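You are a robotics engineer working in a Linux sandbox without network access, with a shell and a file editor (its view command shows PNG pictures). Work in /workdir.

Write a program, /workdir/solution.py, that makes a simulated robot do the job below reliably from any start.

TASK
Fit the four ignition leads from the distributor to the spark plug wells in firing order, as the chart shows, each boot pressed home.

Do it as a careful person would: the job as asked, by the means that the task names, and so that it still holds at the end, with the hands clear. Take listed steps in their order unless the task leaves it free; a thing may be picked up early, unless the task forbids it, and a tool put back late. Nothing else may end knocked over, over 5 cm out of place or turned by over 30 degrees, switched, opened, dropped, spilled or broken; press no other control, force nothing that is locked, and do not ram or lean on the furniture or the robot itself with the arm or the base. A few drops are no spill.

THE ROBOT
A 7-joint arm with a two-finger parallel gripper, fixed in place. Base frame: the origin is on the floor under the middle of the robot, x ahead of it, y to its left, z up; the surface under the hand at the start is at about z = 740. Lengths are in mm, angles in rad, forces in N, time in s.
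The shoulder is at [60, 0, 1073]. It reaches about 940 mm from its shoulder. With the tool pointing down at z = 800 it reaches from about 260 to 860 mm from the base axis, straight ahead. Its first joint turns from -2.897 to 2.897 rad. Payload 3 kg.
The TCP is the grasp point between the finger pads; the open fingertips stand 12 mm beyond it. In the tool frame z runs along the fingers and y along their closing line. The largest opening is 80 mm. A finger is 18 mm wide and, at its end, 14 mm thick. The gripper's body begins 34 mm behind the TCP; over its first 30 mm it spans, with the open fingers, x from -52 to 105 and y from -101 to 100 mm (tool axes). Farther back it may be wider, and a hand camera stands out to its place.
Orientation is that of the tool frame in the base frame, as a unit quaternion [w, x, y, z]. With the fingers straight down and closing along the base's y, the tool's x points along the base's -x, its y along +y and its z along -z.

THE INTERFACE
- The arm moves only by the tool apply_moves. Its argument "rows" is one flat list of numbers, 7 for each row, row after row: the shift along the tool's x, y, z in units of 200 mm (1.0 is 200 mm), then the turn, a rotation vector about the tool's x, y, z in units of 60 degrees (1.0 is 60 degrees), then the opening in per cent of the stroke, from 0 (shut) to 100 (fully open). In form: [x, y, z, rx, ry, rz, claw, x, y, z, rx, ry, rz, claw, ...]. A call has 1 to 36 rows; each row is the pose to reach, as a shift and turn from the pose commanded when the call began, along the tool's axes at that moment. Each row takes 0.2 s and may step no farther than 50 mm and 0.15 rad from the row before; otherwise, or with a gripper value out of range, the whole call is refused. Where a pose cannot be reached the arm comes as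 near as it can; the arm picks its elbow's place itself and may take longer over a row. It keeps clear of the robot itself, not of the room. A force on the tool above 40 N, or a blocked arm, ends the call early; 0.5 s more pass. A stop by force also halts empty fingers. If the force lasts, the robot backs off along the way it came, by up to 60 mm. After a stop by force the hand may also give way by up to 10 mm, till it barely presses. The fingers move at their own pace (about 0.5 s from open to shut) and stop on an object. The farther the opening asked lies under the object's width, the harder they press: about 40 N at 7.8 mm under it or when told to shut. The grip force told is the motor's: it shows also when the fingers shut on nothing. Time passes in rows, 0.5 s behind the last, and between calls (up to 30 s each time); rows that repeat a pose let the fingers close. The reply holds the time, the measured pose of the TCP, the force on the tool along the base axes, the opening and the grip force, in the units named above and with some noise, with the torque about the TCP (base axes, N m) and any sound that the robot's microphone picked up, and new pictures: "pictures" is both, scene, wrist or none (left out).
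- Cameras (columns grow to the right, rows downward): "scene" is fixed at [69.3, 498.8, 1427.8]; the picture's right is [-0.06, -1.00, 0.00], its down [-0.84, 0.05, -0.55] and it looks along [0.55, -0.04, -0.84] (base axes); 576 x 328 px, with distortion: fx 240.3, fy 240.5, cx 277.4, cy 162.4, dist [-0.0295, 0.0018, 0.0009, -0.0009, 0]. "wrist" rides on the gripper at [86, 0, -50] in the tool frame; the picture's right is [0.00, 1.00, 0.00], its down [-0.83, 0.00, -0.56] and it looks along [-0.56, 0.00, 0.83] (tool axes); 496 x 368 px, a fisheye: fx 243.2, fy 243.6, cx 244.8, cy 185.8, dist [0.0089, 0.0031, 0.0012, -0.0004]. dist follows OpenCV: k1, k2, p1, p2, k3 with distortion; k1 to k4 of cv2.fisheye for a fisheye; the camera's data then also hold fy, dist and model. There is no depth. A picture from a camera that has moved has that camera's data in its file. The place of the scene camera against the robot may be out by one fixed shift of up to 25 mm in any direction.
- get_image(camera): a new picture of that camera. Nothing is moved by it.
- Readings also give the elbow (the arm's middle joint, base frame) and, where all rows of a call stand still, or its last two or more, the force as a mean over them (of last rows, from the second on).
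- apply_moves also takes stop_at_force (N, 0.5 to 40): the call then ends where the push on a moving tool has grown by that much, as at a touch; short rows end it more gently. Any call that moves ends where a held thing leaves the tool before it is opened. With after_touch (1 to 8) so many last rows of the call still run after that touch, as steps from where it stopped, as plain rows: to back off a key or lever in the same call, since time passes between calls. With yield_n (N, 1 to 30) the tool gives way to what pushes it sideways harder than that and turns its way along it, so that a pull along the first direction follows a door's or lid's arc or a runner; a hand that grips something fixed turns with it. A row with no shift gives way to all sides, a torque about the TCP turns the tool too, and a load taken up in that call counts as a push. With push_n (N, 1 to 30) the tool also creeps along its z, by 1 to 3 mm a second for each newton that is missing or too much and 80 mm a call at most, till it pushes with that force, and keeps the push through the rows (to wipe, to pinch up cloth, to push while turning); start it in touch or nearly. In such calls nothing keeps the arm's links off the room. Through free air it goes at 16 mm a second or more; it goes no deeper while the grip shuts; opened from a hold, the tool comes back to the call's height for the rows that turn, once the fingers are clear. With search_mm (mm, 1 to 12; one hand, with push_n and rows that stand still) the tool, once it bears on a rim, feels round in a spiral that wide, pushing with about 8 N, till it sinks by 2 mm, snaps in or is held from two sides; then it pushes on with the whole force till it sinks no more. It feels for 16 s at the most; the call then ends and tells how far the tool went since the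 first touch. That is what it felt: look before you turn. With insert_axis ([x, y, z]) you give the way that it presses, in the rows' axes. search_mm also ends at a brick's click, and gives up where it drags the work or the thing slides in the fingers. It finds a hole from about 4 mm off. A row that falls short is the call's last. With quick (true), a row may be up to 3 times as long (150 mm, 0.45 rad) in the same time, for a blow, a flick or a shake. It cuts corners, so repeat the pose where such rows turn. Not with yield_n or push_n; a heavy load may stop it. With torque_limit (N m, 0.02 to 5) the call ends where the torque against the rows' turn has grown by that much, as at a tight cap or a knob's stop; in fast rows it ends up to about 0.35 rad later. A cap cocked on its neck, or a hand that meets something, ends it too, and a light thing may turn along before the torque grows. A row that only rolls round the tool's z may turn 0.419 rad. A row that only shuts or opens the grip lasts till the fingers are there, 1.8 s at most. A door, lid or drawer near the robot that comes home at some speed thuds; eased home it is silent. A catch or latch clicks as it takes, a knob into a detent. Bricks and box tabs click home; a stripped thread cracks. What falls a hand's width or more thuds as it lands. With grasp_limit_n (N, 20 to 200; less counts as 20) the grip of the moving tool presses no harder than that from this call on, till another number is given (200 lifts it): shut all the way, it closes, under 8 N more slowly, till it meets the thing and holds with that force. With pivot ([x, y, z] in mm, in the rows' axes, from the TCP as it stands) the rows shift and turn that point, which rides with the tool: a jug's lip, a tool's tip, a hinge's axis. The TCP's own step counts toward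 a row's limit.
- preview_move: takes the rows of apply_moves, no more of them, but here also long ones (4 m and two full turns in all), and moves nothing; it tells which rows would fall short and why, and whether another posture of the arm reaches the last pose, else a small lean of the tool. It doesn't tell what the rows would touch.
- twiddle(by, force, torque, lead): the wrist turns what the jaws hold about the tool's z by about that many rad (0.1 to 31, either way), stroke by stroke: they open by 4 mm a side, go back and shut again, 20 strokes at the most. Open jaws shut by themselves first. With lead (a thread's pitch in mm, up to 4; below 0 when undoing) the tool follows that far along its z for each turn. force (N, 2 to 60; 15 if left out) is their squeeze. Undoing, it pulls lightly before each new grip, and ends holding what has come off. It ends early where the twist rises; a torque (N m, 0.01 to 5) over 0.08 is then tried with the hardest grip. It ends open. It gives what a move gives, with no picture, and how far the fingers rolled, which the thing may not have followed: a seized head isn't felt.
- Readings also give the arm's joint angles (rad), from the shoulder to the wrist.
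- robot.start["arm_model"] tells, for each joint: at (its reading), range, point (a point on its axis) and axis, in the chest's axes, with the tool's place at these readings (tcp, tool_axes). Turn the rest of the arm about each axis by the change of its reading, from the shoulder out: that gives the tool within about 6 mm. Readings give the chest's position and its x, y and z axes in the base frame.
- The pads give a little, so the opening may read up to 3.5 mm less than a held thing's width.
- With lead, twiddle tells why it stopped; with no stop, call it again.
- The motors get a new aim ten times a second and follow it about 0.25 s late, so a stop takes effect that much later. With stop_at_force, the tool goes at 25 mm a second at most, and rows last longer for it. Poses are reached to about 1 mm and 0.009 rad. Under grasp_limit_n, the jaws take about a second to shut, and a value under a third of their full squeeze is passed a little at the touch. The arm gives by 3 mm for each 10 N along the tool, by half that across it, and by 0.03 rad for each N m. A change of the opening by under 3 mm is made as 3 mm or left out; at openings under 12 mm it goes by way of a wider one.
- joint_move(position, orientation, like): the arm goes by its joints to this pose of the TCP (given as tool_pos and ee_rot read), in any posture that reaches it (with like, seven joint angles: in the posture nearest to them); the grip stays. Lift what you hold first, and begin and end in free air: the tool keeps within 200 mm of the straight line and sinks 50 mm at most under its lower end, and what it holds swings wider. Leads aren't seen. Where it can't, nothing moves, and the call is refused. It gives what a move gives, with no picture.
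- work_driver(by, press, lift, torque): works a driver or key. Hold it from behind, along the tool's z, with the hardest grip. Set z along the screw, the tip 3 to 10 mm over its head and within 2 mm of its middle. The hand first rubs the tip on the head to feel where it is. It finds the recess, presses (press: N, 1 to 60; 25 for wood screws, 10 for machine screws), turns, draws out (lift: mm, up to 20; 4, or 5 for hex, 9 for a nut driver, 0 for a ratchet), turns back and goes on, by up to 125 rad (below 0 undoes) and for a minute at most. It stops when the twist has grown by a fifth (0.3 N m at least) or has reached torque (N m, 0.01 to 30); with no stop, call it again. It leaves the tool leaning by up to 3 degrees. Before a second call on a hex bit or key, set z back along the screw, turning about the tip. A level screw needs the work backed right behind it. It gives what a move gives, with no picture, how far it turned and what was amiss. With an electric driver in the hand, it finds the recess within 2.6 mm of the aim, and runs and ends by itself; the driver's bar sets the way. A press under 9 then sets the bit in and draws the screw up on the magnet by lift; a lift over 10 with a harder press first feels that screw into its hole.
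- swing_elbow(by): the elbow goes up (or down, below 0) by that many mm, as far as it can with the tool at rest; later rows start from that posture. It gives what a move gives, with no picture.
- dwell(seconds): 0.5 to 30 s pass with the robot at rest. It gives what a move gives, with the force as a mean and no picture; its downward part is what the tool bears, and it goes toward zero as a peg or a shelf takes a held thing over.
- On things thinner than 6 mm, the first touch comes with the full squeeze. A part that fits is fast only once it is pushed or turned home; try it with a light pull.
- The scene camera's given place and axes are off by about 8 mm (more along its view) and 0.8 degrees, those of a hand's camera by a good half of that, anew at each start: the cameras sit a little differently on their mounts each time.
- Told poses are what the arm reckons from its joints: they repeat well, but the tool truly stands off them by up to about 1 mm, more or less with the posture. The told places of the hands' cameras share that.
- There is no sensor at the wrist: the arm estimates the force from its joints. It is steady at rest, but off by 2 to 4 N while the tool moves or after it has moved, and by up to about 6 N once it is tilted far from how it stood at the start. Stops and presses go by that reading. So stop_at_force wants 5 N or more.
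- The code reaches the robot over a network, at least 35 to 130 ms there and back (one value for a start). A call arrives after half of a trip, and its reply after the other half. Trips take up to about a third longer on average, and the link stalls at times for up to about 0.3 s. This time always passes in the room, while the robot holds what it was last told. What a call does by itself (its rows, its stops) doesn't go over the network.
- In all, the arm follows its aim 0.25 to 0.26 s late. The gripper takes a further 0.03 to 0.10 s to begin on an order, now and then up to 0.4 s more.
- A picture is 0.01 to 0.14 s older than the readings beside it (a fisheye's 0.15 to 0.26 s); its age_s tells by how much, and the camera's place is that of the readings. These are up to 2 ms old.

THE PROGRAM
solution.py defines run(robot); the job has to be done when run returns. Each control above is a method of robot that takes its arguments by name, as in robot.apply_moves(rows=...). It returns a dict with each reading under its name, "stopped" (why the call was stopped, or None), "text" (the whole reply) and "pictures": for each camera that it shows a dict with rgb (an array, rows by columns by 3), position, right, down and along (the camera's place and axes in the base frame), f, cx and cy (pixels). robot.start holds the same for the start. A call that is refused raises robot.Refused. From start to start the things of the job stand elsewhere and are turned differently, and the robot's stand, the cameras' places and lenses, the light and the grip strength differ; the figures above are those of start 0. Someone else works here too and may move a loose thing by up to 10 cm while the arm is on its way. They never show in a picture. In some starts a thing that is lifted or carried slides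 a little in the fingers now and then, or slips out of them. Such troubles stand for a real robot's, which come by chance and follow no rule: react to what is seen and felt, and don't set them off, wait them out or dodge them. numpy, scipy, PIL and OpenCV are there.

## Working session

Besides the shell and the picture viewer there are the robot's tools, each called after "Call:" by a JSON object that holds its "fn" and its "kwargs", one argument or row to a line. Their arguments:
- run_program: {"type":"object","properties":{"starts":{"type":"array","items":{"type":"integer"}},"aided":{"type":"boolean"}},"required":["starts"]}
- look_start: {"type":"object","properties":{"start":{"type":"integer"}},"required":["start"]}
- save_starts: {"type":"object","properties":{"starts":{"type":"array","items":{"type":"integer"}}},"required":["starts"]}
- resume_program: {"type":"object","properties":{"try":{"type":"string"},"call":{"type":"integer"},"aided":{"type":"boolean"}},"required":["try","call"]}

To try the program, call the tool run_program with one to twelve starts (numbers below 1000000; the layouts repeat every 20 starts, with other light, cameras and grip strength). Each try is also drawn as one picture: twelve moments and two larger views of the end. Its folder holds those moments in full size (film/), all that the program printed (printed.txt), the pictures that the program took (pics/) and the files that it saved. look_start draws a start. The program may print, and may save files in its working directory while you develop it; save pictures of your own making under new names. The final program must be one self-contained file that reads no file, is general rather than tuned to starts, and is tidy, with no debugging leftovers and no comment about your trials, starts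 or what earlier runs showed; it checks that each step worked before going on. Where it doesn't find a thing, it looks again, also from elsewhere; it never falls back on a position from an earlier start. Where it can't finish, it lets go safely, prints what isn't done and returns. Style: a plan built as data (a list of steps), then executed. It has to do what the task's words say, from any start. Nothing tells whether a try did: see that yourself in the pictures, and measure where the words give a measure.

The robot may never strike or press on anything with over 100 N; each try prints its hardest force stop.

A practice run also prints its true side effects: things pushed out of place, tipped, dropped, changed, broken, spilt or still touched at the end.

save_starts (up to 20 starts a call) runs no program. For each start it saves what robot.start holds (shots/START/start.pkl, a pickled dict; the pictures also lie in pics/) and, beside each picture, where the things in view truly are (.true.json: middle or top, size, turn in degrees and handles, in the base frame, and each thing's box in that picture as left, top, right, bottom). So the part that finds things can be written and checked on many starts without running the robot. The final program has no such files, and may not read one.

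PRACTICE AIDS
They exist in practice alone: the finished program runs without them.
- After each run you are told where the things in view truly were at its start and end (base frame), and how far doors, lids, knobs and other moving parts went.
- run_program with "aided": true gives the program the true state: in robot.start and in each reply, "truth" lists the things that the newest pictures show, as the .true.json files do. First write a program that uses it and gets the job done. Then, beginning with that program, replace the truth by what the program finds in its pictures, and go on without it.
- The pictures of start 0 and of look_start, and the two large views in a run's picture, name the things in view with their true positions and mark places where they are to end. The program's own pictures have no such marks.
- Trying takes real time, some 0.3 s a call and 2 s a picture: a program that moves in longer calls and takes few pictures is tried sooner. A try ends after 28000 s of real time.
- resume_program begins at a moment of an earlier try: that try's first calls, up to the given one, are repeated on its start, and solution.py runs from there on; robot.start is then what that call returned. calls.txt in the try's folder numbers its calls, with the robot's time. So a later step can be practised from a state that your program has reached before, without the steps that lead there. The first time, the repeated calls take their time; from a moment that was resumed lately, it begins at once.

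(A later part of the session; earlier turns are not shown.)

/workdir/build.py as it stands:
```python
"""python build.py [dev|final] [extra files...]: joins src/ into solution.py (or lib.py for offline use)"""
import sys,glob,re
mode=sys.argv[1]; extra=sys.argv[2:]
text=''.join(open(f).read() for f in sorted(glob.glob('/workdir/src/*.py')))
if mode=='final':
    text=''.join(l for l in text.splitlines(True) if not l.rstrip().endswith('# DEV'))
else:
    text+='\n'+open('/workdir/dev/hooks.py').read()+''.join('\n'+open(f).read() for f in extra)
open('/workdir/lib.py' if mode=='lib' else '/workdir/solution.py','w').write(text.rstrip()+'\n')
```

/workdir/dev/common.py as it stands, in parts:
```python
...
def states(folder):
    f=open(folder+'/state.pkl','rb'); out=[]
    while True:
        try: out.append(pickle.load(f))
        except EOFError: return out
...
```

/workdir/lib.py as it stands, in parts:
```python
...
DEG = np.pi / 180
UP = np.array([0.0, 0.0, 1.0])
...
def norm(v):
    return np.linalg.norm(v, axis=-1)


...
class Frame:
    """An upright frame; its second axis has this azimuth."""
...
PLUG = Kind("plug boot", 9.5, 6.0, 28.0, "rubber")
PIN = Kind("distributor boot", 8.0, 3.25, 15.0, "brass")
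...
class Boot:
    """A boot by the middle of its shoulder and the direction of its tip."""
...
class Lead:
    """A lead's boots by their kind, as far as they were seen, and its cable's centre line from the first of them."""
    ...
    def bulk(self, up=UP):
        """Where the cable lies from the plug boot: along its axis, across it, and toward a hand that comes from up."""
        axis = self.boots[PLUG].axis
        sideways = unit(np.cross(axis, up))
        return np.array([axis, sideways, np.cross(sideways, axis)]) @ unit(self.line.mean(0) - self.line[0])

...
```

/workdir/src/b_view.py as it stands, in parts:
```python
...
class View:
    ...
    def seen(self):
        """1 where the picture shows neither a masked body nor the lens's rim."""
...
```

```bash
cd /workdir && cat src/e_room.py src/f_arm.py
```

```text
# ---------------------------------------------------------------- room for the hand

CAMERA_PLACE = np.array([86.0, 0.0, -50.0])
CAMERA_SIGHT = unit([-0.56, 0.0, 0.83])


def balls(radius, *ticks):
    centres = lattice(*ticks)
    return np.column_stack([centres, np.full(len(centres), float(radius))])


def hand_balls(opening):
    """Balls (x, y, z, radius in the tool frame) that fill the fingers, and those that fill the rest."""
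    sides = np.array([-1, 1])
    gap = opening / 2
    fingers = [balls(4, (-5.5, 5.5), np.outer(sides, [gap + 4, gap + 10]).ravel(), (-3, 8.5)),
               balls(6, (-4, 4), sides * (gap + 15), [-12]),
               balls(6, (-4.5, 4.5), sides * (gap + 21), [-25]),
               balls(10, [0], sides * (gap + 14), [-21])]
    body = [balls(12, (-10, 10), span(-92, 92, 23), [-45]),
            balls(27, [0], span(-78, 78, 26), (-62, -90)),
            balls(10, (-30, -44), (-10, 10), (-58, -82)),
            balls(25, [98], [0], [-67]),
            balls(16, [68], [0], [-84]), balls(16, [44], [0], [-96]),
            balls(48, [0], [0], (-135, -170)), balls(72, [0], [0], (-215, -260))]
    return np.concatenate(fingers), np.concatenate(body)


def post_distance(points, top, radius):
    """The distance to an upright cylinder that ends at this top."""
    side, above = norm(points[..., :2] - top[:2]) - radius, points[..., 2] - top[2]
    return np.hypot(np.maximum(side, 0), np.maximum(above, 0)) + np.minimum(np.maximum(side, above), 0)


class Room:
    """What the hand must not strike: table, engine and chart, and what it should not brush: the leads."""

    def __init__(self):
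        self.engine = self.sockets = self.chart = self.chart_half_width = self.off_table = None
        self.seats = {}  # (a lead's number in the firing order, kind) -> the boot as it sits when home
        self.fitted = {}  # number -> the lead, once one of its boots is in its seat
        self.loose = []
        self.missed = []  # the poses of the grasps that failed since the last good one

    def place(self, engine, chart=None):
        """Note where the engine stands; until the chart is found, all the room behind the engine counts as taken."""
        self.engine = engine
        self.chart = chart or Frame(engine.world([0, 165, -COVER_HEIGHT]), engine.azimuth)
        self.chart_half_width = 212.0 if chart else 330.0

    @property
    def leads(self):
        return [*self.fitted.values(), *self.loose]

    def is_home(self, number, kind):
        return number in self.fitted and self.fitted[number].boots.get(kind) is self.seats[number, kind]

    def is_entered(self, number, kind):
        boot, mouth = self.fitted[number].boots.get(kind), self.seats[number, kind].shoulder
        return boot is not None and norm((boot.tip - mouth)[:2]) < 3 and boot.tip[2] < mouth[2] - 1.5

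    def burial(self, lead):
        """How much a loose lead lies under others; below 0 for one that lies on the engine."""
        under = sum(lead.lies_under(other) for other in self.loose if other is not lead)
        return 60 * under - max(lead.line[:, 2].max() - self.table - 15, 0)

    @property
    def table(self):
        return self.engine.origin[2] - COVER_HEIGHT

    def map_table(self, sight):
        """Note the places round the engine where the green table top does not show."""
        ticks = span(-720, 720, 16), span(-400, 400, 16)
        places = self.engine.world(lattice(*ticks, [-COVER_HEIGHT]))
        top = (sight.vote("green", places, 0.05) > 0.4) | (self.engine_distance(places) < 40)
        top = ndimage.binary_closing(top.reshape(len(ticks[0]), -1), iterations=3)
        self.off_table = places[~ndimage.binary_fill_holes(top).ravel()]

    def table_margin(self, points):
        return cKDTree(self.off_table[:, :2]).query(points[..., :2])[0]

    def engine_distance(self, points):
        local = self.engine.local(points)
        return np.min([box_distance(local, (-159, -46, -80), (159, 46, 0)),
                       box_distance(local, (-164, -54, -80), (164, 51, -22)),
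                       box_distance(local, (-186, -73, -80), (186, 172, -58)),
                       box_distance(local, (-52, 98, -80), (0, 138, -12)),
                       post_distance(local, np.array([0, 118, 10]), 42),
                       post_distance(np.abs(local - [0, 118, -80]), np.array([20, 20, 107]), 11)], 0)

    def chart_distance(self, points):
        u, v, z = np.moveaxis(self.chart.local(points), -1, 0)
        face = z * np.sin(CHART_LEAN) - v * np.cos(CHART_LEAN)
        return np.max([face, np.abs(u) - self.chart_half_width, z - 270, v - 210], 0) - 6

    def solid_distance(self, points):
        return np.min([points[..., 2] - self.table, self.engine_distance(points), self.chart_distance(points)], 0)

    def boot_distance(self, but=None):
        """Tells the distance to the boots and to the roots of their cables, which yield only a few mm."""
        boots = [boot for lead in self.leads for boot in lead.boots.values() if boot is not but]
        roots = [np.column_stack([boot.at(span(-60, -40, 5)), np.full(5, -4)]) for boot in boots]
        return ball_distance([boot.balls() for boot in boots] + roots)

    def cable_distance(self, but=None):
        return ball_distance([lead.cable_balls() for lead in self.leads if lead is not but])

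    def any_distance(self):
        parts = self.solid_distance, self.boot_distance(), self.cable_distance()
        return lambda points: np.min([distance(points) for distance in parts], 0)


def ball_distance(groups):
    """A function that gives the distance from points to the nearest of these balls, up to about 120 mm."""
    spheres = np.concatenate(groups + [np.zeros((1, 4))])
    tree, radii = cKDTree(spheres[:, :3]), np.append(spheres[:, 3], 0)

    def distance(points):
        gaps, nearest = tree.query(points, distance_upper_bound=120)
        return np.minimum(gaps, 120) - radii[nearest]

    return distance


def carried(places, axes, points):
    """Tool-frame points at each of many poses."""
    return places[:, None] + points[:, :3] @ axes.transpose(0, 2, 1)


def clearance(distance, places, axes, parts):
    """The least gap between these balls and what the distance function describes, at each pose."""
    return (distance(carried(places, axes, parts)) - parts[:, 3]).min(1)


# ---------------------------------------------------------------- the arm

STANCES = np.array([(0, 0)] + [(side * swivel, -side * roll) for swivel, roll in (
    (1.2, 0.8), (1.15, 2.3), (0.6, 0.4), (0.3, 1.8), (1.7, 1.0), (2.1, 1.2)) for side in (1, -1)])  # joints 3 and 5


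class Kinematics:
    """The arm's joints, for sorting out many poses at once."""

    def __init__(self, start):
        model, chest = start["arm_model"], np.array(start["chest position"])
        self.home = np.array(model["at"])
        self.low, self.high = np.array(model["range"]).T
        self.points, self.axes = np.array(model["point"]) + chest, unit(model["axis"])
        self.tcp, self.tool_axes = np.array(model["tcp"]) + chest, np.array(model["tool_axes"]).T
        self.shoulder = self.points[0]
        self.mast = np.array([-157, 150 * np.sign(start["pictures"]["scene"]["position"][1])])

    def forward(self, joints):
        rotation, shift = np.tile(np.eye(3), (len(joints), 1, 1)), np.zeros((len(joints), 3))
        points, axes = [], []
        for point, axis, angle in zip(self.points, self.axes, (joints - self.home).T[..., None, None]):
            points.append(rotation @ point + shift)
            axes.append(rotation @ axis)
            skew = np.cross(np.eye(3), axis)
            rotation = rotation @ (np.eye(3) + np.sin(angle) * skew + (1 - np.cos(angle)) * (skew @ skew))
            shift = points[-1] - rotation @ point
        return rotation @ self.tcp + shift, rotation @ self.tool_axes, np.stack(points, 1), np.stack(axes, 1)

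    def solve(self, places, axes, joints, rounds=30):
        """The joint angles for these poses that lie nearest to the given ones, and what error is left."""
        for _ in range(rounds):
            tcp, tool_axes, points, hinges = self.forward(joints)
            twist = np.cross(tool_axes, axes, axis=-2).sum(2) / 2
            cosine = (np.sum(tool_axes * axes, (1, 2)) - 1) / 2
            error = np.hstack([(places - tcp) / 300, unit(twist) * np.arctan2(norm(twist), cosine)[:, None]])
            lever = np.concatenate([np.cross(hinges, tcp[:, None] - points) / 300, hinges], 2)
            step = lever @ np.linalg.solve(lever.transpose(0, 2, 1) @ lever + 1e-3 * np.eye(6), error[..., None])
            joints = np.clip(joints + step[..., 0] / np.maximum(1, np.abs(step).max(1) / 0.4), self.low, self.high)
        return joints, norm(error)

    def ease(self, joints, error):
        """How far postures are from the joints' ends, a straight wrist or arm, a low elbow and the camera's mast."""
        to_ends = np.minimum(joints - self.low, self.high - joints).min(1)
        elbow = self.forward(joints)[2][:, 3]
        room = np.min([to_ends, np.abs(joints[:, 5]), joints[:, 3] - 0.55, (elbow[:, 2] - self.shoulder[2] + 40) / 250,
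                       (norm(elbow[:, :2] - self.mast) - 110) / 200], 0)
        return np.where(error < 0.01, np.minimum(room, 0.5), -1)

    def trail(self, places, axes, joints):
        """The least ease on each path (a row of poses) when it is begun in these postures."""
        ease = 1
        for knot in range(places.shape[1]):
            joints, error = self.solve(places[:, knot], axes[:, knot], joints, rounds=3)
            ease = np.minimum(ease, self.ease(joints, error))
        return ease

    def postures(self, places, axes, stances=STANCES):
        """For each path, the best posture to begin it in and its least ease on the way."""
        count = len(stances)
        swivel, roll = np.tile(stances, (len(places), 1)).T
        places, axes = np.repeat(places, count, 0), np.repeat(axes, count, 0)
        seeds = np.tile([0, 0, 0, 2.1, 0, 0.9, 0], (len(places), 1))
        seeds[:, 0], seeds[:, 1] = azimuth_of(places[:, 0] - self.shoulder) - swivel, 0.2 + 0.5 * np.abs(swivel)
        seeds[:, 2], seeds[:, 4] = swivel, roll
        left = self.forward(seeds)[1].transpose(0, 2, 1) @ axes[:, 0]
        middle = (self.low[6] + self.high[6]) / 2
        seeds[:, 6] = middle + wrap(np.arctan2(left[:, 1, 0] - left[:, 0, 1], left[:, 0, 0] + left[:, 1, 1]) - middle)
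        first, _ = self.solve(places[:, 0], axes[:, 0], np.clip(seeds, self.low, self.high))
        ease = self.trail(places, axes, first)
        best = (np.minimum(ease, 0.35) - 0.04 * np.abs(swivel) - 0.02 * np.abs(roll)).reshape(-1, count).argmax(1)
        best += np.arange(0, len(ease), count)
        return first[best], ease[best]

    def stops(self, start, goal):
        """Postures on the straight way between two, so close that the tool neither dips nor bulges much between them."""
        places = self.forward(np.linspace(start, goal, 13))[0]
        dip, bulge = places[[0, -1], 2].min() - places[:, 2].min(), norm(places - np.linspace(places[0], places[-1], 13)).max()
        if dip < 25 and bulge < 120 and np.abs((goal - start) * [1, 1, 1, 1, 0.7, 1, 0.35]).max() < 1.2:
            return [goal]
        return self.stops(start, (start + goal) / 2) + self.stops((start + goal) / 2, goal)

    def polar(self, places, axes):
        """Poses as bearing, reach and height round the shoulder, heading off the bearing, and tilt."""
        offset = places - self.shoulder
        bearing = azimuth_of(offset)
        heading = azimuth_of(-(turn(swing(axes[..., 2], -UP)) @ axes)[..., 0])
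        tilt = rotvec_of(lean(heading, 0).transpose(0, 2, 1) @ axes)
        return np.column_stack([bearing, norm(offset[:, :2]), places[:, 2],
                                wrap(heading - bearing - np.pi / 4) + np.pi / 4, tilt])

    def arc(self, start, goal, shares):
        """Poses at these shares of a way that goes round the shoulder and keeps the wrist within its turn."""
        first, last = self.polar(np.array([start[0], goal[0]]), np.array([start[1], goal[1]]))
        way = first + np.outer(shares, last - first)
        places = self.shoulder * [1, 1, 0] + way[:, 1:2] * level(way[:, 0]) + way[:, 2:3] * UP
        return list(zip(places, lean(way[:, 0] + way[:, 3], 0) @ turn(way[:, 4:])))


class Arm:
    """The robot's controls. A pose is a pair: the TCP's place and the tool's axes as columns."""

    def __init__(self, robot):
        self.robot, self.reading = robot, robot.start
        self.kinematics = Kinematics(robot.start)
        self.opening = 80.0
        self.mount, self.gains = np.zeros(7), np.ones(3)  # corrections for the wrist camera
        self.heard = Counter()  # how many boots have snapped home and popped out so far

    @property
    def pose(self):
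        w, x, y, z = self.reading["ee_rot"]
        return np.array(self.reading["tool_pos"], float), Rotation.from_quat([x, y, z, w]).as_matrix()

    @property
    def force(self):
        return np.array(self.reading.get("mean force", self.reading["contact_force"]), float)

    @property
    def joints(self):
        return np.array(self.reading["joint angles"], float)

    @property
    def width(self):
        return self.reading["gripper_width"]

    @property
    def holding(self):
        return self.opening == 0 and self.width > 2

    def listen(self, reply):
        self.heard.update(sound for sound in ("snap", "pop") if sound in reply["text"])
        return reply

    def offsets(self, path):
        """The shifts and turns, along the tool's axes, from the present pose to those of a path."""
        place, axes = self.pose
        offsets = [np.zeros(6)]
        for goal, goal_axes in path:
            short = rotvec_of(axes.T @ goal_axes)
            rotvec = min((short, short - 2 * np.pi * unit(short)), key=lambda r: norm(r - offsets[-1][3:]))
            offsets.append(np.concatenate([(goal - place) @ axes, rotvec]))
        return np.array(offsets)

    def rows(self, offsets):
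        scaled = np.column_stack([offsets / np.repeat([200, np.pi / 3], 3), np.full(len(offsets), self.opening / 0.8)])
        return scaled.ravel().tolist()

    def can_follow(self, path):
        offsets = self.offsets(path)[1:]
        offsets = offsets[np.unique(np.linspace(0, len(offsets) - 1, 36).round().astype(int))]
        try:
            reply = self.robot.preview_move(rows=self.rows(offsets))
        except self.robot.Refused as refusal:
            note("preview refused", refusal)  # DEV
            return False
        if "would fall short" in reply: note("preview", reply["text"][:200])  # DEV
        return "would fall short" not in reply

    def follow(self, path, step=40.0, swivel=0.13, rest=0, **options):
        """Go through these poses by at most step and swivel in a row; False if a touch ended it."""
        while True:
            knots, rows, owners = self.offsets(path), [], []
            for index, (start, goal) in enumerate(zip(knots, knots[1:])):
                change = goal - start
                count = int(np.ceil(max(norm(change[:3]) / step, norm(change[3:]) / swivel, 1)))
                rows += list(np.linspace(start, goal, count + 1)[1:])
                owners += [index] * count
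            room = 36 - rest
            rows = rows[:room]
            self.reading = self.listen(self.robot.apply_moves(rows=self.rows(np.array(rows + rows[-1:] * rest)), **options))
            note_move(self, path)  # DEV
            if self.reading["stopped"]:
                return False
            if len(owners) <= room:
                return True
            path = path[owners[room]:]

    def travel(self, path, **options):
        """Follow a path through free air to its end."""
        if not self.follow(path, **options):
            raise Trouble(f"the arm was stopped: {self.reading['stopped']}")
        if norm(self.pose[0] - path[-1][0]) > 25:
            raise Trouble("the arm fell short")

    def swing_to(self, pose, joints):
        """Go by the joints to a pose, in this posture."""
        x, y, z, w = Rotation.from_matrix(pose[1]).as_quat().tolist()
        self.reading = self.listen(self.robot.joint_move(position=pose[0].tolist(), orientation=[w, x, y, z], like=joints.tolist()))
        note_move(self, [pose])  # DEV
        if self.reading["stopped"]:
            raise Trouble(f"the arm was stopped: {self.reading['stopped']}")

    def set_jaws(self, opening):
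        self.opening = opening
        self.follow([self.pose], rest=2)

    def photo(self, camera="wrist"):
        reply = self.listen(self.robot.get_image(camera=camera))
        picture = reply["pictures"][camera]
        note_picture(self, camera, picture, reply)  # DEV
        if camera == "scene":
            return View(picture)
        picture = dict(picture, rgb=(picture["rgb"] * self.gains).astype(np.float32))
        return View(picture, self.pose, hand_outline(self.pose, self.width)).remount(self.mount)
```

```bash
cd /workdir && cat src/g_touch.py && ls dev && cat dev/hooks.py dev/common.py dev/s.py
```

```text
# ---------------------------------------------------------------- feeling for a seat's mouth

PLAY = 0.7  # between a tip and the wall of its hole
ROUNDING = 3.0  # the radius of a tip's edge
DAB_DEPTH = 9.0


def bell(x):
    """A bell curve with long tails."""
    return (1 + x * x / 3) ** -2


def sinking(kind, offsets, slopes):
    """How far the middle of a tip sinks under a hole's rim, so far off its middle and leaning so along x."""
    hole, flat = kind.tip_radius + PLAY, kind.tip_radius - ROUNDING
    rim = hole * level(span(0, 345, 15) * DEG)[:, :2] - offsets[:, None]
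    beyond = norm(rim) - kind.tip_radius
    edge = ROUNDING - np.sqrt(ROUNDING ** 2 - np.clip(beyond + ROUNDING, 0, ROUNDING) ** 2)
    wall = np.maximum(beyond, 0) / np.maximum(slopes[:, None] * unit(rim)[..., 0], 0.02)
    on_face = np.hypot(offsets[:, 0] + flat * np.sign(slopes), offsets[:, 1]) > hole
    on_rim = (edge + wall - rim[..., 0] * slopes[:, None]).min(1)
    return np.where(on_face, -flat * np.abs(slopes), np.minimum(on_rim, DAB_DEPTH))


class Hunch:
    """The odds of how a boot truly sits in the hand: its tip ahead, aside and along, and its lean."""

    def __init__(self, held, seat):
        self.held, self.seat = held, seat
        self.directions = np.array([-hand_side(held.axis), [0, 1, 0]])
        self.ticks = span(-18, 18, 0.3), span(-3.6, 3.6, 0.3), span(-21, 21, 3) * DEG, span(-7, 14, 0.35)
        ahead, aside, leaning, along = np.meshgrid(*self.ticks, indexing="ij", sparse=True)
        lever = GRIP_BACK + held.kind.tip_length
        slide = along + lever * leaning ** 2 / 2
        self.odds = ((bell(leaning / 0.03) + 0.05 * bell(leaning / 0.15)) * bell((ahead + lever * leaning) / 1.5)
                     * bell(aside / 0.6) * (bell(slide / 1.2) + 0.02 * bell(slide / 8)))

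    def best(self):
        """The boot in the tool frame as it most likely sits."""
        odds = ndimage.gaussian_filter(self.odds, (1.5, 1.5, 0, 0))
        row, column = np.unravel_index(odds.sum((2, 3)).argmax(), odds.shape[:2])
        leaning = np.average(self.ticks[2], weights=odds[row, column].sum(1))
        along = np.average(self.ticks[3], weights=odds[row, column].sum(0))
        tip = self.held.tip + np.array([self.ticks[0][row], self.ticks[1][column]]) @ self.directions + along * self.held.axis
        axis = unit(self.held.axis - np.tan(leaning) * self.directions[0])
        return Boot(self.held.kind, tip - self.held.kind.tip_length * axis, axis)

    def learn(self, pose):
        """Take in that the tip met something with the hand in this pose."""
        boot, directions = self.held.out_of(pose), self.directions @ pose[1].T
        flat = unit(directions * [1, 1, 0])
        cases = lattice(*self.ticks[:3])
        tips = boot.tip + cases[:, :2] @ directions - self.seat.shoulder
        sunk = sinking(boot.kind, tips @ flat.T, np.tan(cases[:, 2] - np.arcsin(boot.axis @ flat[0])))[:, None]
        spread = 0.2 + 0.15 * np.maximum(sunk, 0)
        self.odds *= (bell((tips[:, 2:] - self.ticks[3] + sunk) / spread) / spread + 0.002).reshape(self.odds.shape)
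        self.odds /= self.odds.sum()
arch.py
b1.py
b2.py
b3.py
b4.py
ba0.py
base.py
col.py
common.py
data.py
e1.py
e2.py
e3.py
e4.py
e5.py
e6.py
e7.py
e8.py
fe.py
feas.py
h1.py
h2.py
h3.py
h4.py
h_job_old.txt
hand.py
hang.pkl
hangdata.py
hooks.py
kin0.py
land.py
land2.py
lands.py
lay.py
layouts.pkl
n.sh
p1.py
p2.py
p3.py
p4.py
rod.py
s.py
sg.py
sim.py
so.py
st.py
sub.py
sv.py
t1.py
t10.py
t2.py
t20.py
t21.py
t22.py
t23.py
t24.py
t25.py
t26.py
t27.py
t28.py
t29.py
t3.py
t4.py
t5.py
t6.py
t7.py
t8.py
t9.py
tops.py
tr.py
v1.py
v2.py
v3.py
x1.py
x_mast.py
x_press.py
import pickle, time
LOG=[]; TAG=['']
def fmt(x):
    if isinstance(x,np.ndarray): return np.array2string(x,precision=2 if np.abs(x).max(initial=0)<10 else 1,suppress_small=True,max_line_width=250)
    if isinstance(x,(float,np.floating)): return f'{x:.2f}'
    return str(x)
OFFLINE=__name__=='lib'
def note(*a):
    s=' '.join(fmt(x) for x in a)
    if OFFLINE: print(s)
    else: open('notes.txt','a').write(s+'\n')
def note_move(arm,path):
    r=arm.reading
    note('   mv',r['t'],path[-1][0],'err',arm.pose[0]-path[-1][0],'F',arm.force.round(1),'w',arm.width,'q',np.array(r['joint angles']),(r['stopped'] or '')[:90],'HEARD '+str(r.get('heard')) if 'heard' in r['text'] else '')
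def note_picture(arm,camera,picture,reply):
    d=dict(picture); d['rgb']=cv2.imencode('.png',np.asarray(d['rgb']))[1]
    note('   pic',len(LOG),camera,TAG[0])
    LOG.append(reply.get('truth'))
    pickle.dump(dict(picture=d,camera=camera,pose=arm.pose,width=arm.width,mount=arm.mount.copy(),truth=reply.get('truth'),tag=TAG[0],t=arm.reading['t']),open('pics.pkl','ab'))
def read_log(folder):
    f=open(folder+'/pics.pkl','rb'); out=[]
    while True:
        try: d=pickle.load(f)
        except EOFError: return out
        d['picture']['rgb']=cv2.imdecode(d['picture']['rgb'],1)
        v=View(d['picture'],d['pose'],hand_outline(d['pose'],d['width'])).remount(np.append(d['mount'],0)[:7]) if d['camera']=='wrist' else View(d['picture'])
        v.tag=d['tag']; v.t=d['t']; v.truth=d.get('truth'); out.append(v)

def note_truth(tag,boot):
    T=[t for x in LOG[-1:] if x for t in x if ('spark' if boot.kind is PLUG else 'distributor') in t['name']]
    c=boot.at(-3 if boot.kind is PLUG else -9.5)
    if T:
        t=min(T,key=lambda t:norm(c-t['centre'])); note('  truth',tag,'est-true',c-t['centre'],'tilt',np.arccos(-boot.axis[2])/DEG,t.get('tilt'),'yaw',t.get('yaw'))
def note_state(job,tag):
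    pickle.dump(dict(tag=tag,n=len(LOG),engine=(job.room.engine.origin,job.room.engine.azimuth),chart=(job.room.chart.origin,job.room.chart.azimuth),mount=job.arm.mount,
        leads=[({k.name:(b.shoulder,b.axis) for k,b in l.boots.items()},l.line) for l in job.room.leads]),open('state.pkl','ab'))
def describe(job,p):
    x=job.arm.kinematics.polar(p[0][None],p[1][None])[0]
    return f"{job.room.engine.local(p[0]).round().astype(int).tolist()} h{wrap(x[0]+x[3]-job.room.engine.azimuth)/DEG:.0f} t{(x[4:6]/DEG).round().astype(int).tolist()}"
def note_plan(job,move):
    note("  move cost",move.cost,"alpha",round(np.arctan2(move.held.axis[0],move.held.axis[2])/DEG),move.held.shoulder,describe(job,move.path[0]),'->',describe(job,move.path[-1]),'q',move.joints)
def note_hang(arm):
    T=[t for x in LOG[-1:] if x for t in x if 'distributor' in t['name']]
    if T:
        t=min(T,key=lambda t:norm(arm.pose[0]-t['centre'])); y=unit(arm.pose[1][:,1]*[1,1,0])
        note('  hang ahead/left/up',(t['centre']-arm.pose[0])@np.array([np.cross(y,UP),y,UP]).T,'tilt',t.get('tilt'))
def dev_bias(planner,held,sweep): return 0
def dev_carry(job,move): note("  landing",job.room.engine.local(move.landing))
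import sys; sys.path.insert(0,'/workdir')
from lib import *
import lib,tools,pickle,glob,time
def states(folder):
    f=open(folder+'/state.pkl','rb'); out=[]
    while True:
        try: out.append(pickle.load(f))
        except EOFError: return out
def get(name):
    folder='/workdir/runs/'+name.replace('_','_start'); V=read_log(folder); S=states(folder)
    g=white_balance([v for v in V if v.tag=='find the engine'][-1].without([]),Frame(*S[0]['engine']))
    for v in V:
        if v.tool is not None: v.remount(np.append(S[0]['mount'],0)[:7]); v.picture['rgb']=np.clip(v.picture['rgb']*g+.5,0,255).astype(np.uint8)
    return V,S,Frame(*S[0]['engine'])
def quiet(): lib.note=lambda *a:None
def truth_of(views,boot):
    T=[t for v in views if v.truth for t in v.truth if ('spark' if boot.kind is PLUG else 'distributor') in t['name']]
    c=boot.at(-3 if boot.kind is PLUG else -9.5); t=min(T,key=lambda t:norm(c-t['centre']))
    return c-t['centre'],t
def draw(view,boots,scale=4,size=60,gamma=0.6,lines=()):
    c=view.project(boots[0].at(-5)); im=np.asarray(view.picture['rgb'])
    M=np.array([[scale,0,scale*(size-c[0])],[0,scale,scale*(size-c[1])]]); o=cv2.warpAffine(im,M,(2*size*scale,)*2,flags=cv2.INTER_CUBIC)
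    o=(255*(o/255.)**gamma).astype(np.uint8)
    for b,col in zip(boots,((255,255,0),(0,255,255),(255,0,255),(0,255,0))*4):
        P,_,u=outline(b,view)
        for p in view.project(P[u>0])@M[:,:2].T+M[:,2]: cv2.circle(o,tuple(np.round(p).astype(int)),1,col,-1)
    for l in lines:
        for p in view.project(l)@M[:,:2].T+M[:,2]: cv2.circle(o,tuple(np.round(p).astype(int)),1,(255,255,255),-1)
    return o
"""s.py RUN starts: one line per step attempt"""
import sys,re
for s in sys.argv[2:]:
    d=f'/workdir/runs/{sys.argv[1]}_start{s}/'; out=[]; tries=0
    for l in open(d+'notes.txt'):
        w=l.replace('[',' ').replace(']',' ').split()
        if not w: continue
        if w[0]=='try': tries+=1; continue
        if tries and w[0] not in('mv','pic'): out.append(f'd{tries}'); tries=0
        if w[0]=='STEP':
            name={'first':'1','second':'2','third':'3','fourth':'4'}.get(w[3],w[1]+' ')+(w[5][0].upper() if w[1]=='seat' else '')
            if w[1] in('find','measure','read') and w[-2]=='0': continue
            out.append(('\n' if w[-2]=='0' and name[1]=='P' else '| ')+name+('' if w[-2]=='0' else '.'+w[-2])+'@'+w[-1].split('.')[0])
        elif w[0]=='move': out.append(f'c{float(w[2]):.0f}a{w[4]}')
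        elif w[0]=='press': out.append(f'p{float(w[3]):.0f}')
        elif w[0]=='ready' and float(w[1])<0.6: out.append('ready'+w[1])
        elif w[0]=='TROUBLE': out.append('!'+' '.join(w[1:])[:60].replace('the ',''))
        elif w[0]=='refused' or w[0]=='preview': out.append(w[0][:4])
        elif w[0]=='free' : out.append('f')
        elif w[0]=='NB': out.append(w[1].upper())
        elif w[0]=='truth' and sum(float(x)**2 for x in w[3:6])>9: out.append(f'{w[1]}err{sum(float(x)**2 for x in w[3:6])**.5:.0f}')
        elif w[0]=='mv':
            m=re.search(r'limit at (\d+)',l)
            if m: out.append('F'+m.group(1))
            if 'HEARD' in l and w[-1]!='snap': out.append(w[-1].upper())
    print('==',s,open(d+'printed.txt').read().strip().split('\n')[-1][:80],' '.join(out))
```

```bash
cd /workdir && cat dev/fe.py dev/lands.py dev/v2.py; ls runs | tail -15
```

```text
"""fe.py runs: the free end search on logged views"""
import os; os.environ['OMP_NUM_THREADS']=os.environ['OPENBLAS_NUM_THREADS']='1'
from common import *
quiet()
def events(name):
    V,S,E=get(name); d='/workdir/runs/'+name.replace('_','_start'); L=open(d+'/notes.txt').read().split('\n'); pics=[]; first=True
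    for l in L:
        w=l.split()
        if not w: continue
        if w[0]=='STEP': pics=[]; first=True
        if w[0]=='pic': pics.append(int(w[1]))
        if w[0]=='free' and first:
            first=False; s=[s for s in S if s['n']>pics[-1] and s['tag']=='watch']
            if s: yield [V[i] for i in pics],s[0],E,pics
def one(name):
    o=[]
    for views,s,E,pics in events(name):
        boots=[Boot(PLUG if 'plug' in k else PIN,*b) for B,_ in s['leads'][:4] for k,b in B.items()]
        seated=[b for b in boots if b.axis[2]==-1]
        T={tuple(t['centre']):t for v in views for t in v.truth or [] if 'distributor' in t['name']}
        T=[np.array(c) for c in T if min(norm(E.local(np.array(c))-TOWERS-[0,0,10]))>6 and abs(E.local(np.array(c))[0])<175 and c[2]>755]
        if not T: continue
        sight=Sight([v.without([b.corners() for b in seated]) for v in views],E); places=T[-1]+lattice(*[span(-30,30,6)]*3)
        B=sight.boots_among(places,[PIN])
        b=min(B,key=lambda b:norm(b.at(-9.5)-T[-1]),default=None)
        if b: e,t=truth_of(views,b); o.append(f"{pics[-1]}: {(e@E.axes).round().astype(int).tolist()} t{np.arccos(-b.axis[2])/DEG:.0f}/{t.get('tilt')} s{sight.search(PIN,b.row[None])[0][1]:.2f}".replace(', ',','))
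        else: o.append(f'{pics[-1]}: none')
    return name+' '+' | '.join(o)
if __name__=='__main__':
    from multiprocessing import Pool
    with Pool(2) as p:
        for r in p.imap(one,[d.split('/')[-1].replace('start','') for a in sys.argv[1:] for d in sorted(glob.glob(f'/workdir/runs/{a}*'))]): print(r,flush=True)
"""lands.py RUN: where the pins truly came to stand"""
from common import *
import re
for d in sorted(glob.glob(f'/workdir/runs/{sys.argv[1]}_start*')):
    T=[]; f=open(d+'/pics.pkl','rb')
    while True:
        try: T.append(pickle.load(f)['truth'])
        except EOFError: break
    E=Frame(*states(d)[0]['engine']); mv=None; want=False; prev=None
    for l in open(d+'/notes.txt'):
        w=l.replace('[',' ').replace(']',' ').replace(',',' ').split()
        if not w: continue
        if w[0]=='move': prev,mv=mv,w
        if w[0]=='pic': last=int(w[1])
        if w[0]=='landing':
            st=[s for s in states(d) if s['tag']=='loose' and s['n']<=last+1][-1]; g=E.world(np.array(prev[8:11],float)); B,line=min(((B,l) for B,l in st['leads'] if 'plug boot' in B),key=lambda x:norm(x[0]['plug boot'][0]-g)); LD=Lead({(PLUG if 'plug' in k else PIN):Boot(PLUG if 'plug' in k else PIN,*b) for k,b in B.items()},line); bk=LD.bulk(); ax=LD.boots[PLUG].axis; gap=line[-1]-line[0]; shape=f"bulk {np.arcsin(bk[1]*LD.side)/DEG:3.0f},{np.arcsin(bk[2])/DEG:3.0f} gap {gap@np.cross(ax,UP):3.0f},{gap@ax:3.0f}"
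        if w[0]=='landing': spot=np.array(w[1:4],float); want=1; i=mv.index('->'); end=np.array(mv[i+1:i+4],float); info=f"a{mv[4]:>4} from {prev[8]:>4},{prev[9]:>4} {prev[12]},{prev[13]:>3} {mv[i+4]:>5}"; well=WELLS[np.abs(WELLS[:,0]-end[0]).argmin()]; seen=[]; A=(float(mv[i+4][1:])-90*np.sign(float(mv[4])))*DEG
        if w[0]=='STEP' and want==2: want=3
        if w[0]=='pic' and want in(1,3):
            P=[t for t in T[int(w[1])] or [] if 'distributor' in t['name'] and min(norm(E.local(np.array(t['centre']))-TOWERS-[0,0,10]))>6]
            t=min(P,key=lambda t:norm(E.local(np.array(t['centre']))-well),default=None)
            if t and norm(E.local(np.array(t['centre']))-well)<140:
                c=E.local(np.array(t['centre']))-well; seen.append(f"side {c@level(A+np.pi/2):3.0f} ahead {-c@level(A):3.0f} z {c[2]:3.0f} tilt {t.get('tilt')}")
            elif want==1: seen.append(' '*30)
            else: continue
            if want==3: s=spot-well; print(d[-2:],f'w{well[0]:4.0f}',info,f"aim {s@level(A+np.pi/2):3.0f},{-s@level(A):3.0f} |",shape,'|',seen[0].replace('side ','').replace('ahead ','').replace('tilt ','t'))
            want+=1
"""v2.py run_start state_index pic_offsets... : draws a logged state over pictures (offsets from the state's picture count)"""
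from common import *
ims=[]
def overlay(v,s,scale=1.3):
    im=cv2.resize((255*(np.asarray(v.picture['rgb'])/255.)**0.7).astype(np.uint8),None,fx=scale,fy=scale,interpolation=cv2.INTER_CUBIC)
    for (boots,line),col in zip(s['leads'],((255,255,0),(0,255,255),(255,0,255),(0,255,0),(255,128,0),(255,255,255))):
        for p in v.project(line): cv2.circle(im,tuple(((p+.5)*scale).astype(int)),1,col,-1)
        for k,(sh,ax) in boots.items():
            b=Boot(PLUG if 'plug' in k else PIN,sh,ax); P=(v.project(np.array([b.tail,b.tip]))+.5)*scale
            cv2.line(im,*[tuple(p.astype(int)) for p in P],col,1)
    return im
if __name__=='__main__':
    for a in sys.argv[1:]:
        if '_' in a: V,S,E=get(a); name=a
        elif a[0]=='s': s=S[int(a[1:])]
        elif a[0]=='t': s=min(S,key=lambda s:abs(V[s['n']-1].t-float(a[1:])))
        else:
            i=int(a) if int(a)>=0 else s['n']+int(a)
            im=overlay(V[i],s); cv2.putText(im,f'{name}:{i} t{V[i].t}',(3,14),0,0.5,(255,255,0)); ims.append(im)
    tools.save('v.png',tools.tile(ims,2))
018_start5
018_start7
018_start9
019_start20
019_start22
019_start23
019_start24
019_start25
019_start26
019_start27
019_start29
019_start31
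019_start32
019_start34
019_start38
```

```bash
cd /workdir && python build.py lib && cd dev && python lands.py 019 2>&1 | cut -c1-140; python s.py 019 32
```

```text
20 w  41 a  40 from  311,  -2 t,  0   h15 aim  53,  2 | bulk -24,  0 gap -42,-38 |  14  10 z  24 t12
20 w 123 a  45 from  323,-122 t,  0  h158 aim  50,  3 | bulk  15, -3 gap -46, -0 |  48   8 z  25 t10
20 w-123 a  40 from -366,   6 t,  0   h15 aim  53,  2 | bulk  16, -3 gap -47, -1 |  49   1 z  25 t10
20 w -41 a  40 from -309, -89 t,  0    h8 aim  50,  5 | bulk  16, -2 gap -46, -0 |  43  -0 z  25 t9
22 w  41 a  40 from  328, -79 t,  0  h157 aim  55,  6 | bulk  15, -3 gap -45, -1 |  51  -2 z  25 t8
22 w 123 a -70 from -316,  38 t,  0 h-150 aim -51,  6 | bulk  60,  2 gap 120,  7 |  69  11 z -23 t9
22 w 123 a  40 from  315, -63 t,  0  h150 aim  51,  6 | bulk  30, -4 gap -78, 17 |  24   7 z  23 t25
22 w-123 a  45 from -437, -49 t,  0    h7 aim  52,  2 | bulk  16, -3 gap -47, -1 |  45  -7 z  25 t10
22 w -41 a  40 from  314, -85 t,  0    h7 aim  50,  6 | bulk  54, -1 gap -52,  4 |  34 -18 z  25 t6
23 w  41 a  45 from  338, -43 t,  0    h8 aim  52,  1 | bulk  16, -3 gap -44, -0 |  47  -3 z  27 t11
23 w 123 a -70 from -412, -24 t,  0  h-52 aim  45, 25 | bulk  15, -7 gap -45,  4 |                               
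23 w 123 a  45 from  328, -88 t, -9   h15 aim -52,  2 | bulk  69, 11 gap  -4, 51 |  67 -40 z -19 t57
23 w-123 a -70 from -287, -86 t,  0  h173 aim  55,  7 | bulk -12, -4 gap -61,-20 |  30  -3 z  28 t5
23 w -41 a  45 from  282, -82 t,  0    h8 aim  50,  5 | bulk  42, -3 gap -62,  5 |  43  -7 z  27 t9
23 w -41 a  45 from  281, -82 t,  0   h30 aim  52, -7 | bulk  47, -3 gap -68, 13 |  40 -17 z  37 t2
23 w -41 a -70 from  328, -77 t,  0  h165 aim -50,  3 | bulk  48,  1 gap 215,-64 | -70   2 z  26 t16
24 w  41 a  45 from -283, -67 t,  0   h15 aim  53,  2 | bulk  -0, -4 gap -45, -4 |  24   3 z  25 t10
24 w 123 a -70 from -401,-104 t,  0  h-68 aim  40, 35 | bulk  15, -3 gap -46, -1 |  38  29 z  24 t11
24 w-123 a -70 from  412, -85 t,  0  h172 aim  51,  3 | bulk  16, 31 gap -86,-10 |  44  -6 z  25 t9
24 w-123 a  40 from  285, -84 t,  0   h-0 aim  55, -0 | bulk  17, -3 gap -68, -7 |  45  14 z  24 t14
24 w-123 a  40 from  306, -81 t,  0   h22 aim  51,  1 | bulk  -9, -2 gap -74,-205 |   2  77 z -32 t10
24 w-123 a -70 from  282, -85 t, -8  h172 aim  51,  3 | bulk   1,-12 gap -74,-38 |  52  28 z  22 t33
25 w  41 a  40 from -296, -83 t,  0  h158 aim  55,  5 | bulk  15, -3 gap -46, -4 |  50  -5 z  25 t8
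25 w 123 a -70 from -388,  -8 t,  0  h-30 aim  51,  6 | bulk  16, -3 gap -46, -0 |                               
25 w 123 a  40 from  309,  53 t,  0  h158 aim  50,  3 | bulk  16, -3 gap -46,  2 |  45  -4 z  25 t10
25 w-123 a  45 from  461, -56 t,  0  h165 aim -53,  2 | bulk  13, -1 gap  41, -2 |                               
25 w-123 a -70 from -278, -77 t,  0   h75 aim -31, 40 | bulk  17, -1 gap  47,  2 | -36  30 z  24 t14
25 w -41 a  45 from  306, -32 t,  0   h23 aim  53, -1 | bulk  26, -3 gap -65, -5 |  46 -30 z  25 t9
26 w  41 a  40 from  317, -89 t,  0  h157 aim  55,  6 | bulk  15, -3 gap -46, -2 |  52  -5 z  26 t8
26 w 123 a  45 from -427, -28 t,  0  h157 aim  50,  4 | bulk  15, -3 gap -45, -3 |  45  -7 z  26 t10
26 w-123 a  45 from  306, -29 t,  0   h22 aim  53, -4 | bulk  18,  5 gap -69, -4 |  44 -23 z  26 t11
26 w -41 a  45 from -287, -85 t,  0    h7 aim  50,  6 | bulk  18, -3 gap -69, -3 |  41  -9 z  26 t9
27 w  41 a  40 from -326, -75 t,  0  h157 aim  55,  6 | bulk  34,  9 gap -72, -3 |  40  11 z  20 t40
27 w 123 a  45 from  356, -30 t,  0  h157 aim  50,  4 | bulk  16, -4 gap -45, -0 |  47   1 z  25 t11
27 w-123 a -70 from -403,  46 t,  0  h172 aim  55,  4 | bulk  15, -3 gap -46,  1 |  50  -4 z  25 t11
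27 w -41 a  45 from  309,  -9 t,  0   h22 aim  53,  0 | bulk  34, -3 gap -69,  1 |  28  25 z  27 t5
29 w  41 a  40 from -392, -91 t,  0  h157 aim  55,  6 | bulk  15, -3 gap -46, -2 |  53   0 z  26 t8
29 w  41 a  40 from -297, -97 t,  0   h22 aim -55,  5 | bulk  17, -2 gap  67,-28 | -30  20 z  17 t55
29 w 123 a  45 from  392, -56 t,  0  h157 aim  50,  4 | bulk  15, -3 gap -46, -2 |  48  -5 z  26 t7
29 w-123 a -80 from -216,-121 t,  0  h120 aim  41, 31 | bulk  -9, -4 gap -46, -4 |  16  24 z  26 t9
29 w-123 a  45 from -287, -86 t,  0    h7 aim  52,  2 | bulk  -4, -1 gap -72,-26 |  13  13 z  25 t14
29 w -41 a  45 from  309,  -7 t,  0    h7 aim  50,  6 | bulk  32, -3 gap -65, -4 |  45  -0 z  26 t4
31 w  41 a  45 from  317, -67 t,  0    h7 aim  52,  2 | bulk  13, -3 gap -45, -2 |  49  13 z  25 t12
31 w 123 a  45 from  215, -65 t,  0  h112 aim  36, 36 | bulk -10, -0 gap -65,-55 |  43  -4 z  47 t42
31 w 123 a  45 from  279,-107 t,  0   h22 aim -50,  3 | bulk  17,  1 gap  67, -9 | -45  -2 z  26 t9
31 w-123 a -70 from -289, -84 t,  0  h180 aim  51,  0 | bulk  15, -2 gap -87,-26 |  49  -3 z  26 t6
31 w -41 a  40 from  232,   0 t,  0   h-0 aim  49, -0 | bulk  21, -3 gap -108,-24 |  34  -6 z  26 t11
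32 w  41 a  45 from  328,  20 t,  0    h7 aim  52,  2 | bulk  18, -2 gap -101,-25 |  44  -7 z  26 t10
32 w 123 a -70 from -274, -94 t,  0  h-60 aim  41, 31 | bulk  16, -3 gap -46, -2 |  37  17 z  25 t12
32 w-123 a -70 from -379, -72 t,  0  h172 aim  51,  3 | bulk  15, -3 gap -46, -3 |  50  -4 z  26 t9
34 w  41 a  45 from  232,-136 t,  0    h0 aim  51,  4 | bulk  15, -3 gap -46, -0 |  50   1 z  25 t7
34 w 123 a  45 from -214,-130 t,  0  h120 aim  41, 31 | bulk  -6, -4 gap -47, -5 |   7  14 z  24 t14
34 w 123 a -70 from -376, -56 t,  0  h-52 aim  45, 25 | bulk  15, -3 gap -46, -1 |  40  15 z  25 t10
34 w-123 a  40 from  268, -95 t,  0   h23 aim  51,  0 | bulk  -2, -4 gap -82,-35 |  27  -1 z  27 t11
34 w -41 a -70 from  350,  29 t,  0  h165 aim  50,  1 | bulk  16, -3 gap -44, -1 |  50  -5 z  25 t10
38 w  41 a  45 from  398, -43 t,  0    h8 aim  52,  1 | bulk  16, -3 gap -43,  1 |  47  -7 z  26 t11
38 w 123 a -70 from -368, -80 t,  0  h-52 aim  45, 25 | bulk  16, -1 gap -45, -1 |  39  13 z  26 t10
38 w-123 a -70 from -281, -55 t,  0  h173 aim  55,  7 | bulk  16, -2 gap -44,  5 |  49   2 z  26 t6
38 w -41 a  40 from  281, -82 t,  0    h8 aim  50,  5 | bulk  45, -2 gap -58,  7 |  47  -6 z  26 t7
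== 32 Not done: seat the fourth lead's plug boot; seat the fourth lead's distributor b 
1P@32 c54a90 c19a90 c4a45 c12a45 d1 p1 | 1D@201 f c12a50 d5 p0 
2P@301 c18a-70 c23a-70 d4 p0 | 2D@410 f c46a40 d4 p-0 
3P@510 c14a-70 ready0.49 c6a-70 d5 p-0 | 3D@609 f freeerr4 c18a50 helderr4 d5 p-0 
4P@716 c88a90 c16a90 c90a90 c7a90 c82a90 c7a90 !no lead comes to lie well | 4P.1@942 c85a55 c10a55 c82a90 c10a90 c85a-90 c15a-90 !no lead comes to lie well | 4P.2@1180 c87a110 c10a110 c82a-90 c8a-90 c86a90 c10a90 !no lead comes to lie well | 4P.3@1420 c85a90 c12a90 c84a-70 c12a-70 c85a90 c13a90 !no lead comes to lie well | 4P.4@1649 c82a-90 c11a-90 c85a-90 c7a-90 c85a90 c14a90 !no lead comes to lie well | 4P.5@1891 c84a70 c11a70 c85a-90 c10a-90 c85a-90 c12a-90 !no lead comes to lie well | 4P.6@2123 c86a-90 c10a-90 c82a90 c8a90 c85a90 !something is in fingers' way | 4P.7@2332 c85a-90 c16a-90 c85a-90 c16a-90 c85a-90 c7a-90 !no lead comes to lie well | 4P.8@2583 c85a-90 c7a-90 c82a90 c14a90 F40 c82a90 c7a90 !no lead comes to lie well
```

```bash
cd /workdir && cat > dev/shapes.py <<'EOF'
"""shapes.py RUN: the shapes of the loose leads at each survey"""
from common import *
for d in sorted(glob.glob(f'/workdir/runs/{sys.argv[1]}_start*')):
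    if len(sys.argv)>2 and d.split('start')[1] not in sys.argv[2:]: continue
    S=[s for s in states(d) if s['tag']=='loose']; E=Frame(*S[0]['engine']); seen=[]; out=[]
    for k,s in enumerate(S):
        for B,line in s['leads']:
            L=Lead({(PLUG if 'plug' in k else PIN):Boot(PLUG if 'plug' in k else PIN,*b) for k,b in B.items()},line)
            if any(b.axis[2]==-1 for b in L.boots.values()): continue
            key=np.array([b.shoulder for b in L.boots.values()]).mean(0)
            if any(norm(key-x)<6 for x in seen): continue
            seen.append(key)
            if len(B)<2: out.append(f'{k}:single'); continue
            p,q=L.boots[PLUG],L.boots[PIN]; ax=p.axis; gap=q.tail-p.tail; bk=L.bulk(); sd=np.cross(ax,UP)*L.side
            out.append(f"{k}:b{np.arcsin(bk[1]*L.side)/DEG:.0f} g{gap@sd:.0f},{gap@ax:.0f} a{np.arctan2(q.axis@sd,q.axis@ax)/DEG:.0f}")
    print(d[-2:],' | '.join(out))
EOF
cd dev && python shapes.py 019
```

```text
20 0:b16 g46,-0 a-0 | 0:b15 g45,-1 a1 | 0:b15 g46,-0 a0 | 0:b8 g47,-2 a-1 | 1:b-24 g43,-35 a18
22 0:b15 g46,-0 a-1 | 0:b55 g46,-0 a-0 | 0:b15 g46,-0 a-1 | 0:b16 g45,-1 a1 | 1:single | 2:b30 g79,20 a5 | 5:b54 g54,4 a7
23 0:b16 g46,-1 a-1 | 0:b40 g46,-0 a-1 | 0:b-11 g44,-0 a2 | 1:b15 g44,-1 a1 | 2:single | 4:b-12 g60,-21 a13 | 6:b42 g62,6 a11 | 7:b47 g69,13 a8 | 8:single
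24 0:b16 g45,0 a-2 | 0:b16 g46,-1 a2 | 0:b-0 g46,-3 a-3 | 0:b15 g46,-1 a2 | 2:single | 2:single | 3:b15 g73,-12 a18 | 4:b16 g84,-14 a19 | 5:b13 g29,4 a-7 | 6:b-9 g77,-206 a117 | 7:b1 g74,-38 a37 | 9:b-51 g67,43 a86
25 0:b15 g46,-0 a-0 | 0:b27 g46,-0 a-1 | 0:b15 g46,-0 a-0 | 0:single | 1:single | 2:b15 g33,4 a-8 | 2:b15 g47,-5 a-0 | 4:b13 g39,-3 a-1 | 6:b17 g47,3 a1 | 8:b26 g66,-5 a15
26 0:b15 g46,0 a1 | 0:b19 g47,2 a-3 | 0:b15 g46,-1 a-1 | 0:b15 g45,-1 a1 | 3:b18 g70,-4 a16 | 5:b18 g69,-3 a14
27 0:b24 g47,0 a-1 | 0:b34 g46,-0 a-1 | 0:b15 g46,-1 a-0 | 0:b15 g46,-0 a-1 | 1:b34 g75,1 a23 | 5:b34 g69,1 a17
29 0:b15 g46,-0 a0 | 0:b-9 g46,-1 a1 | 0:b15 g46,-1 a1 | 0:b34 g46,-0 a-1 | 1:b17 g67,-27 a-24 | 1:single | 4:b-4 g73,-21 a20 | 6:b32 g67,-6 a15
31 0:b13 g45,-2 a1 | 0:b15 g46,-1 a-1 | 0:b16 g47,-1 a-2 | 0:b15 g43,0 a-3 | 2:b-10 g69,-54 a78 | 3:b15 g89,-27 a27 | 4:b17 g69,-6 a11 | 4:single | 7:b21 g109,-23 a32
32 0:b16 g46,-0 a-1 | 0:b16 g46,0 a1 | 0:b-8 g50,-22 a54 | 0:single | 0:single | 1:b18 g102,-25 a34 | 1:b16 g25,-0 a-15 | 5:b12 g28,-2 a-9 | 6:b13 g24,1 a-10 | 8:b11 g22,1 a-8 | 9:b16 g25,7 a-11 | 10:b-12 g12,-1 a32 | 11:b12 g25,-0 a-11 | 12:b9 g22,-0 a-9 | 14:b10 g23,-2 a-10 | 16:b10 g24,-2 a-8 | 17:b9 g22,-0 a-8 | 19:b13 g24,1 a-11 | 20:b13 g25,2 a-11 | 26:b9 g22,-3 a-8 | 27:b12 g23,-0 a-10 | 30:b8 g22,-2 a-7
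34 0:b15 g45,-0 a2 | 0:b-6 g45,0 a1 | 0:b15 g45,0 a-0 | 0:b15 g46,-1 a2 | 2:b6 g48,-3 a17 | 3:b-2 g84,-31 a22
38 0:b15 g45,0 a1 | 0:b45 g45,-0 a0 | 0:b16 g46,-0 a1 | 0:b16 g45,1 a-0 | 4:b45 g59,4 a11
```

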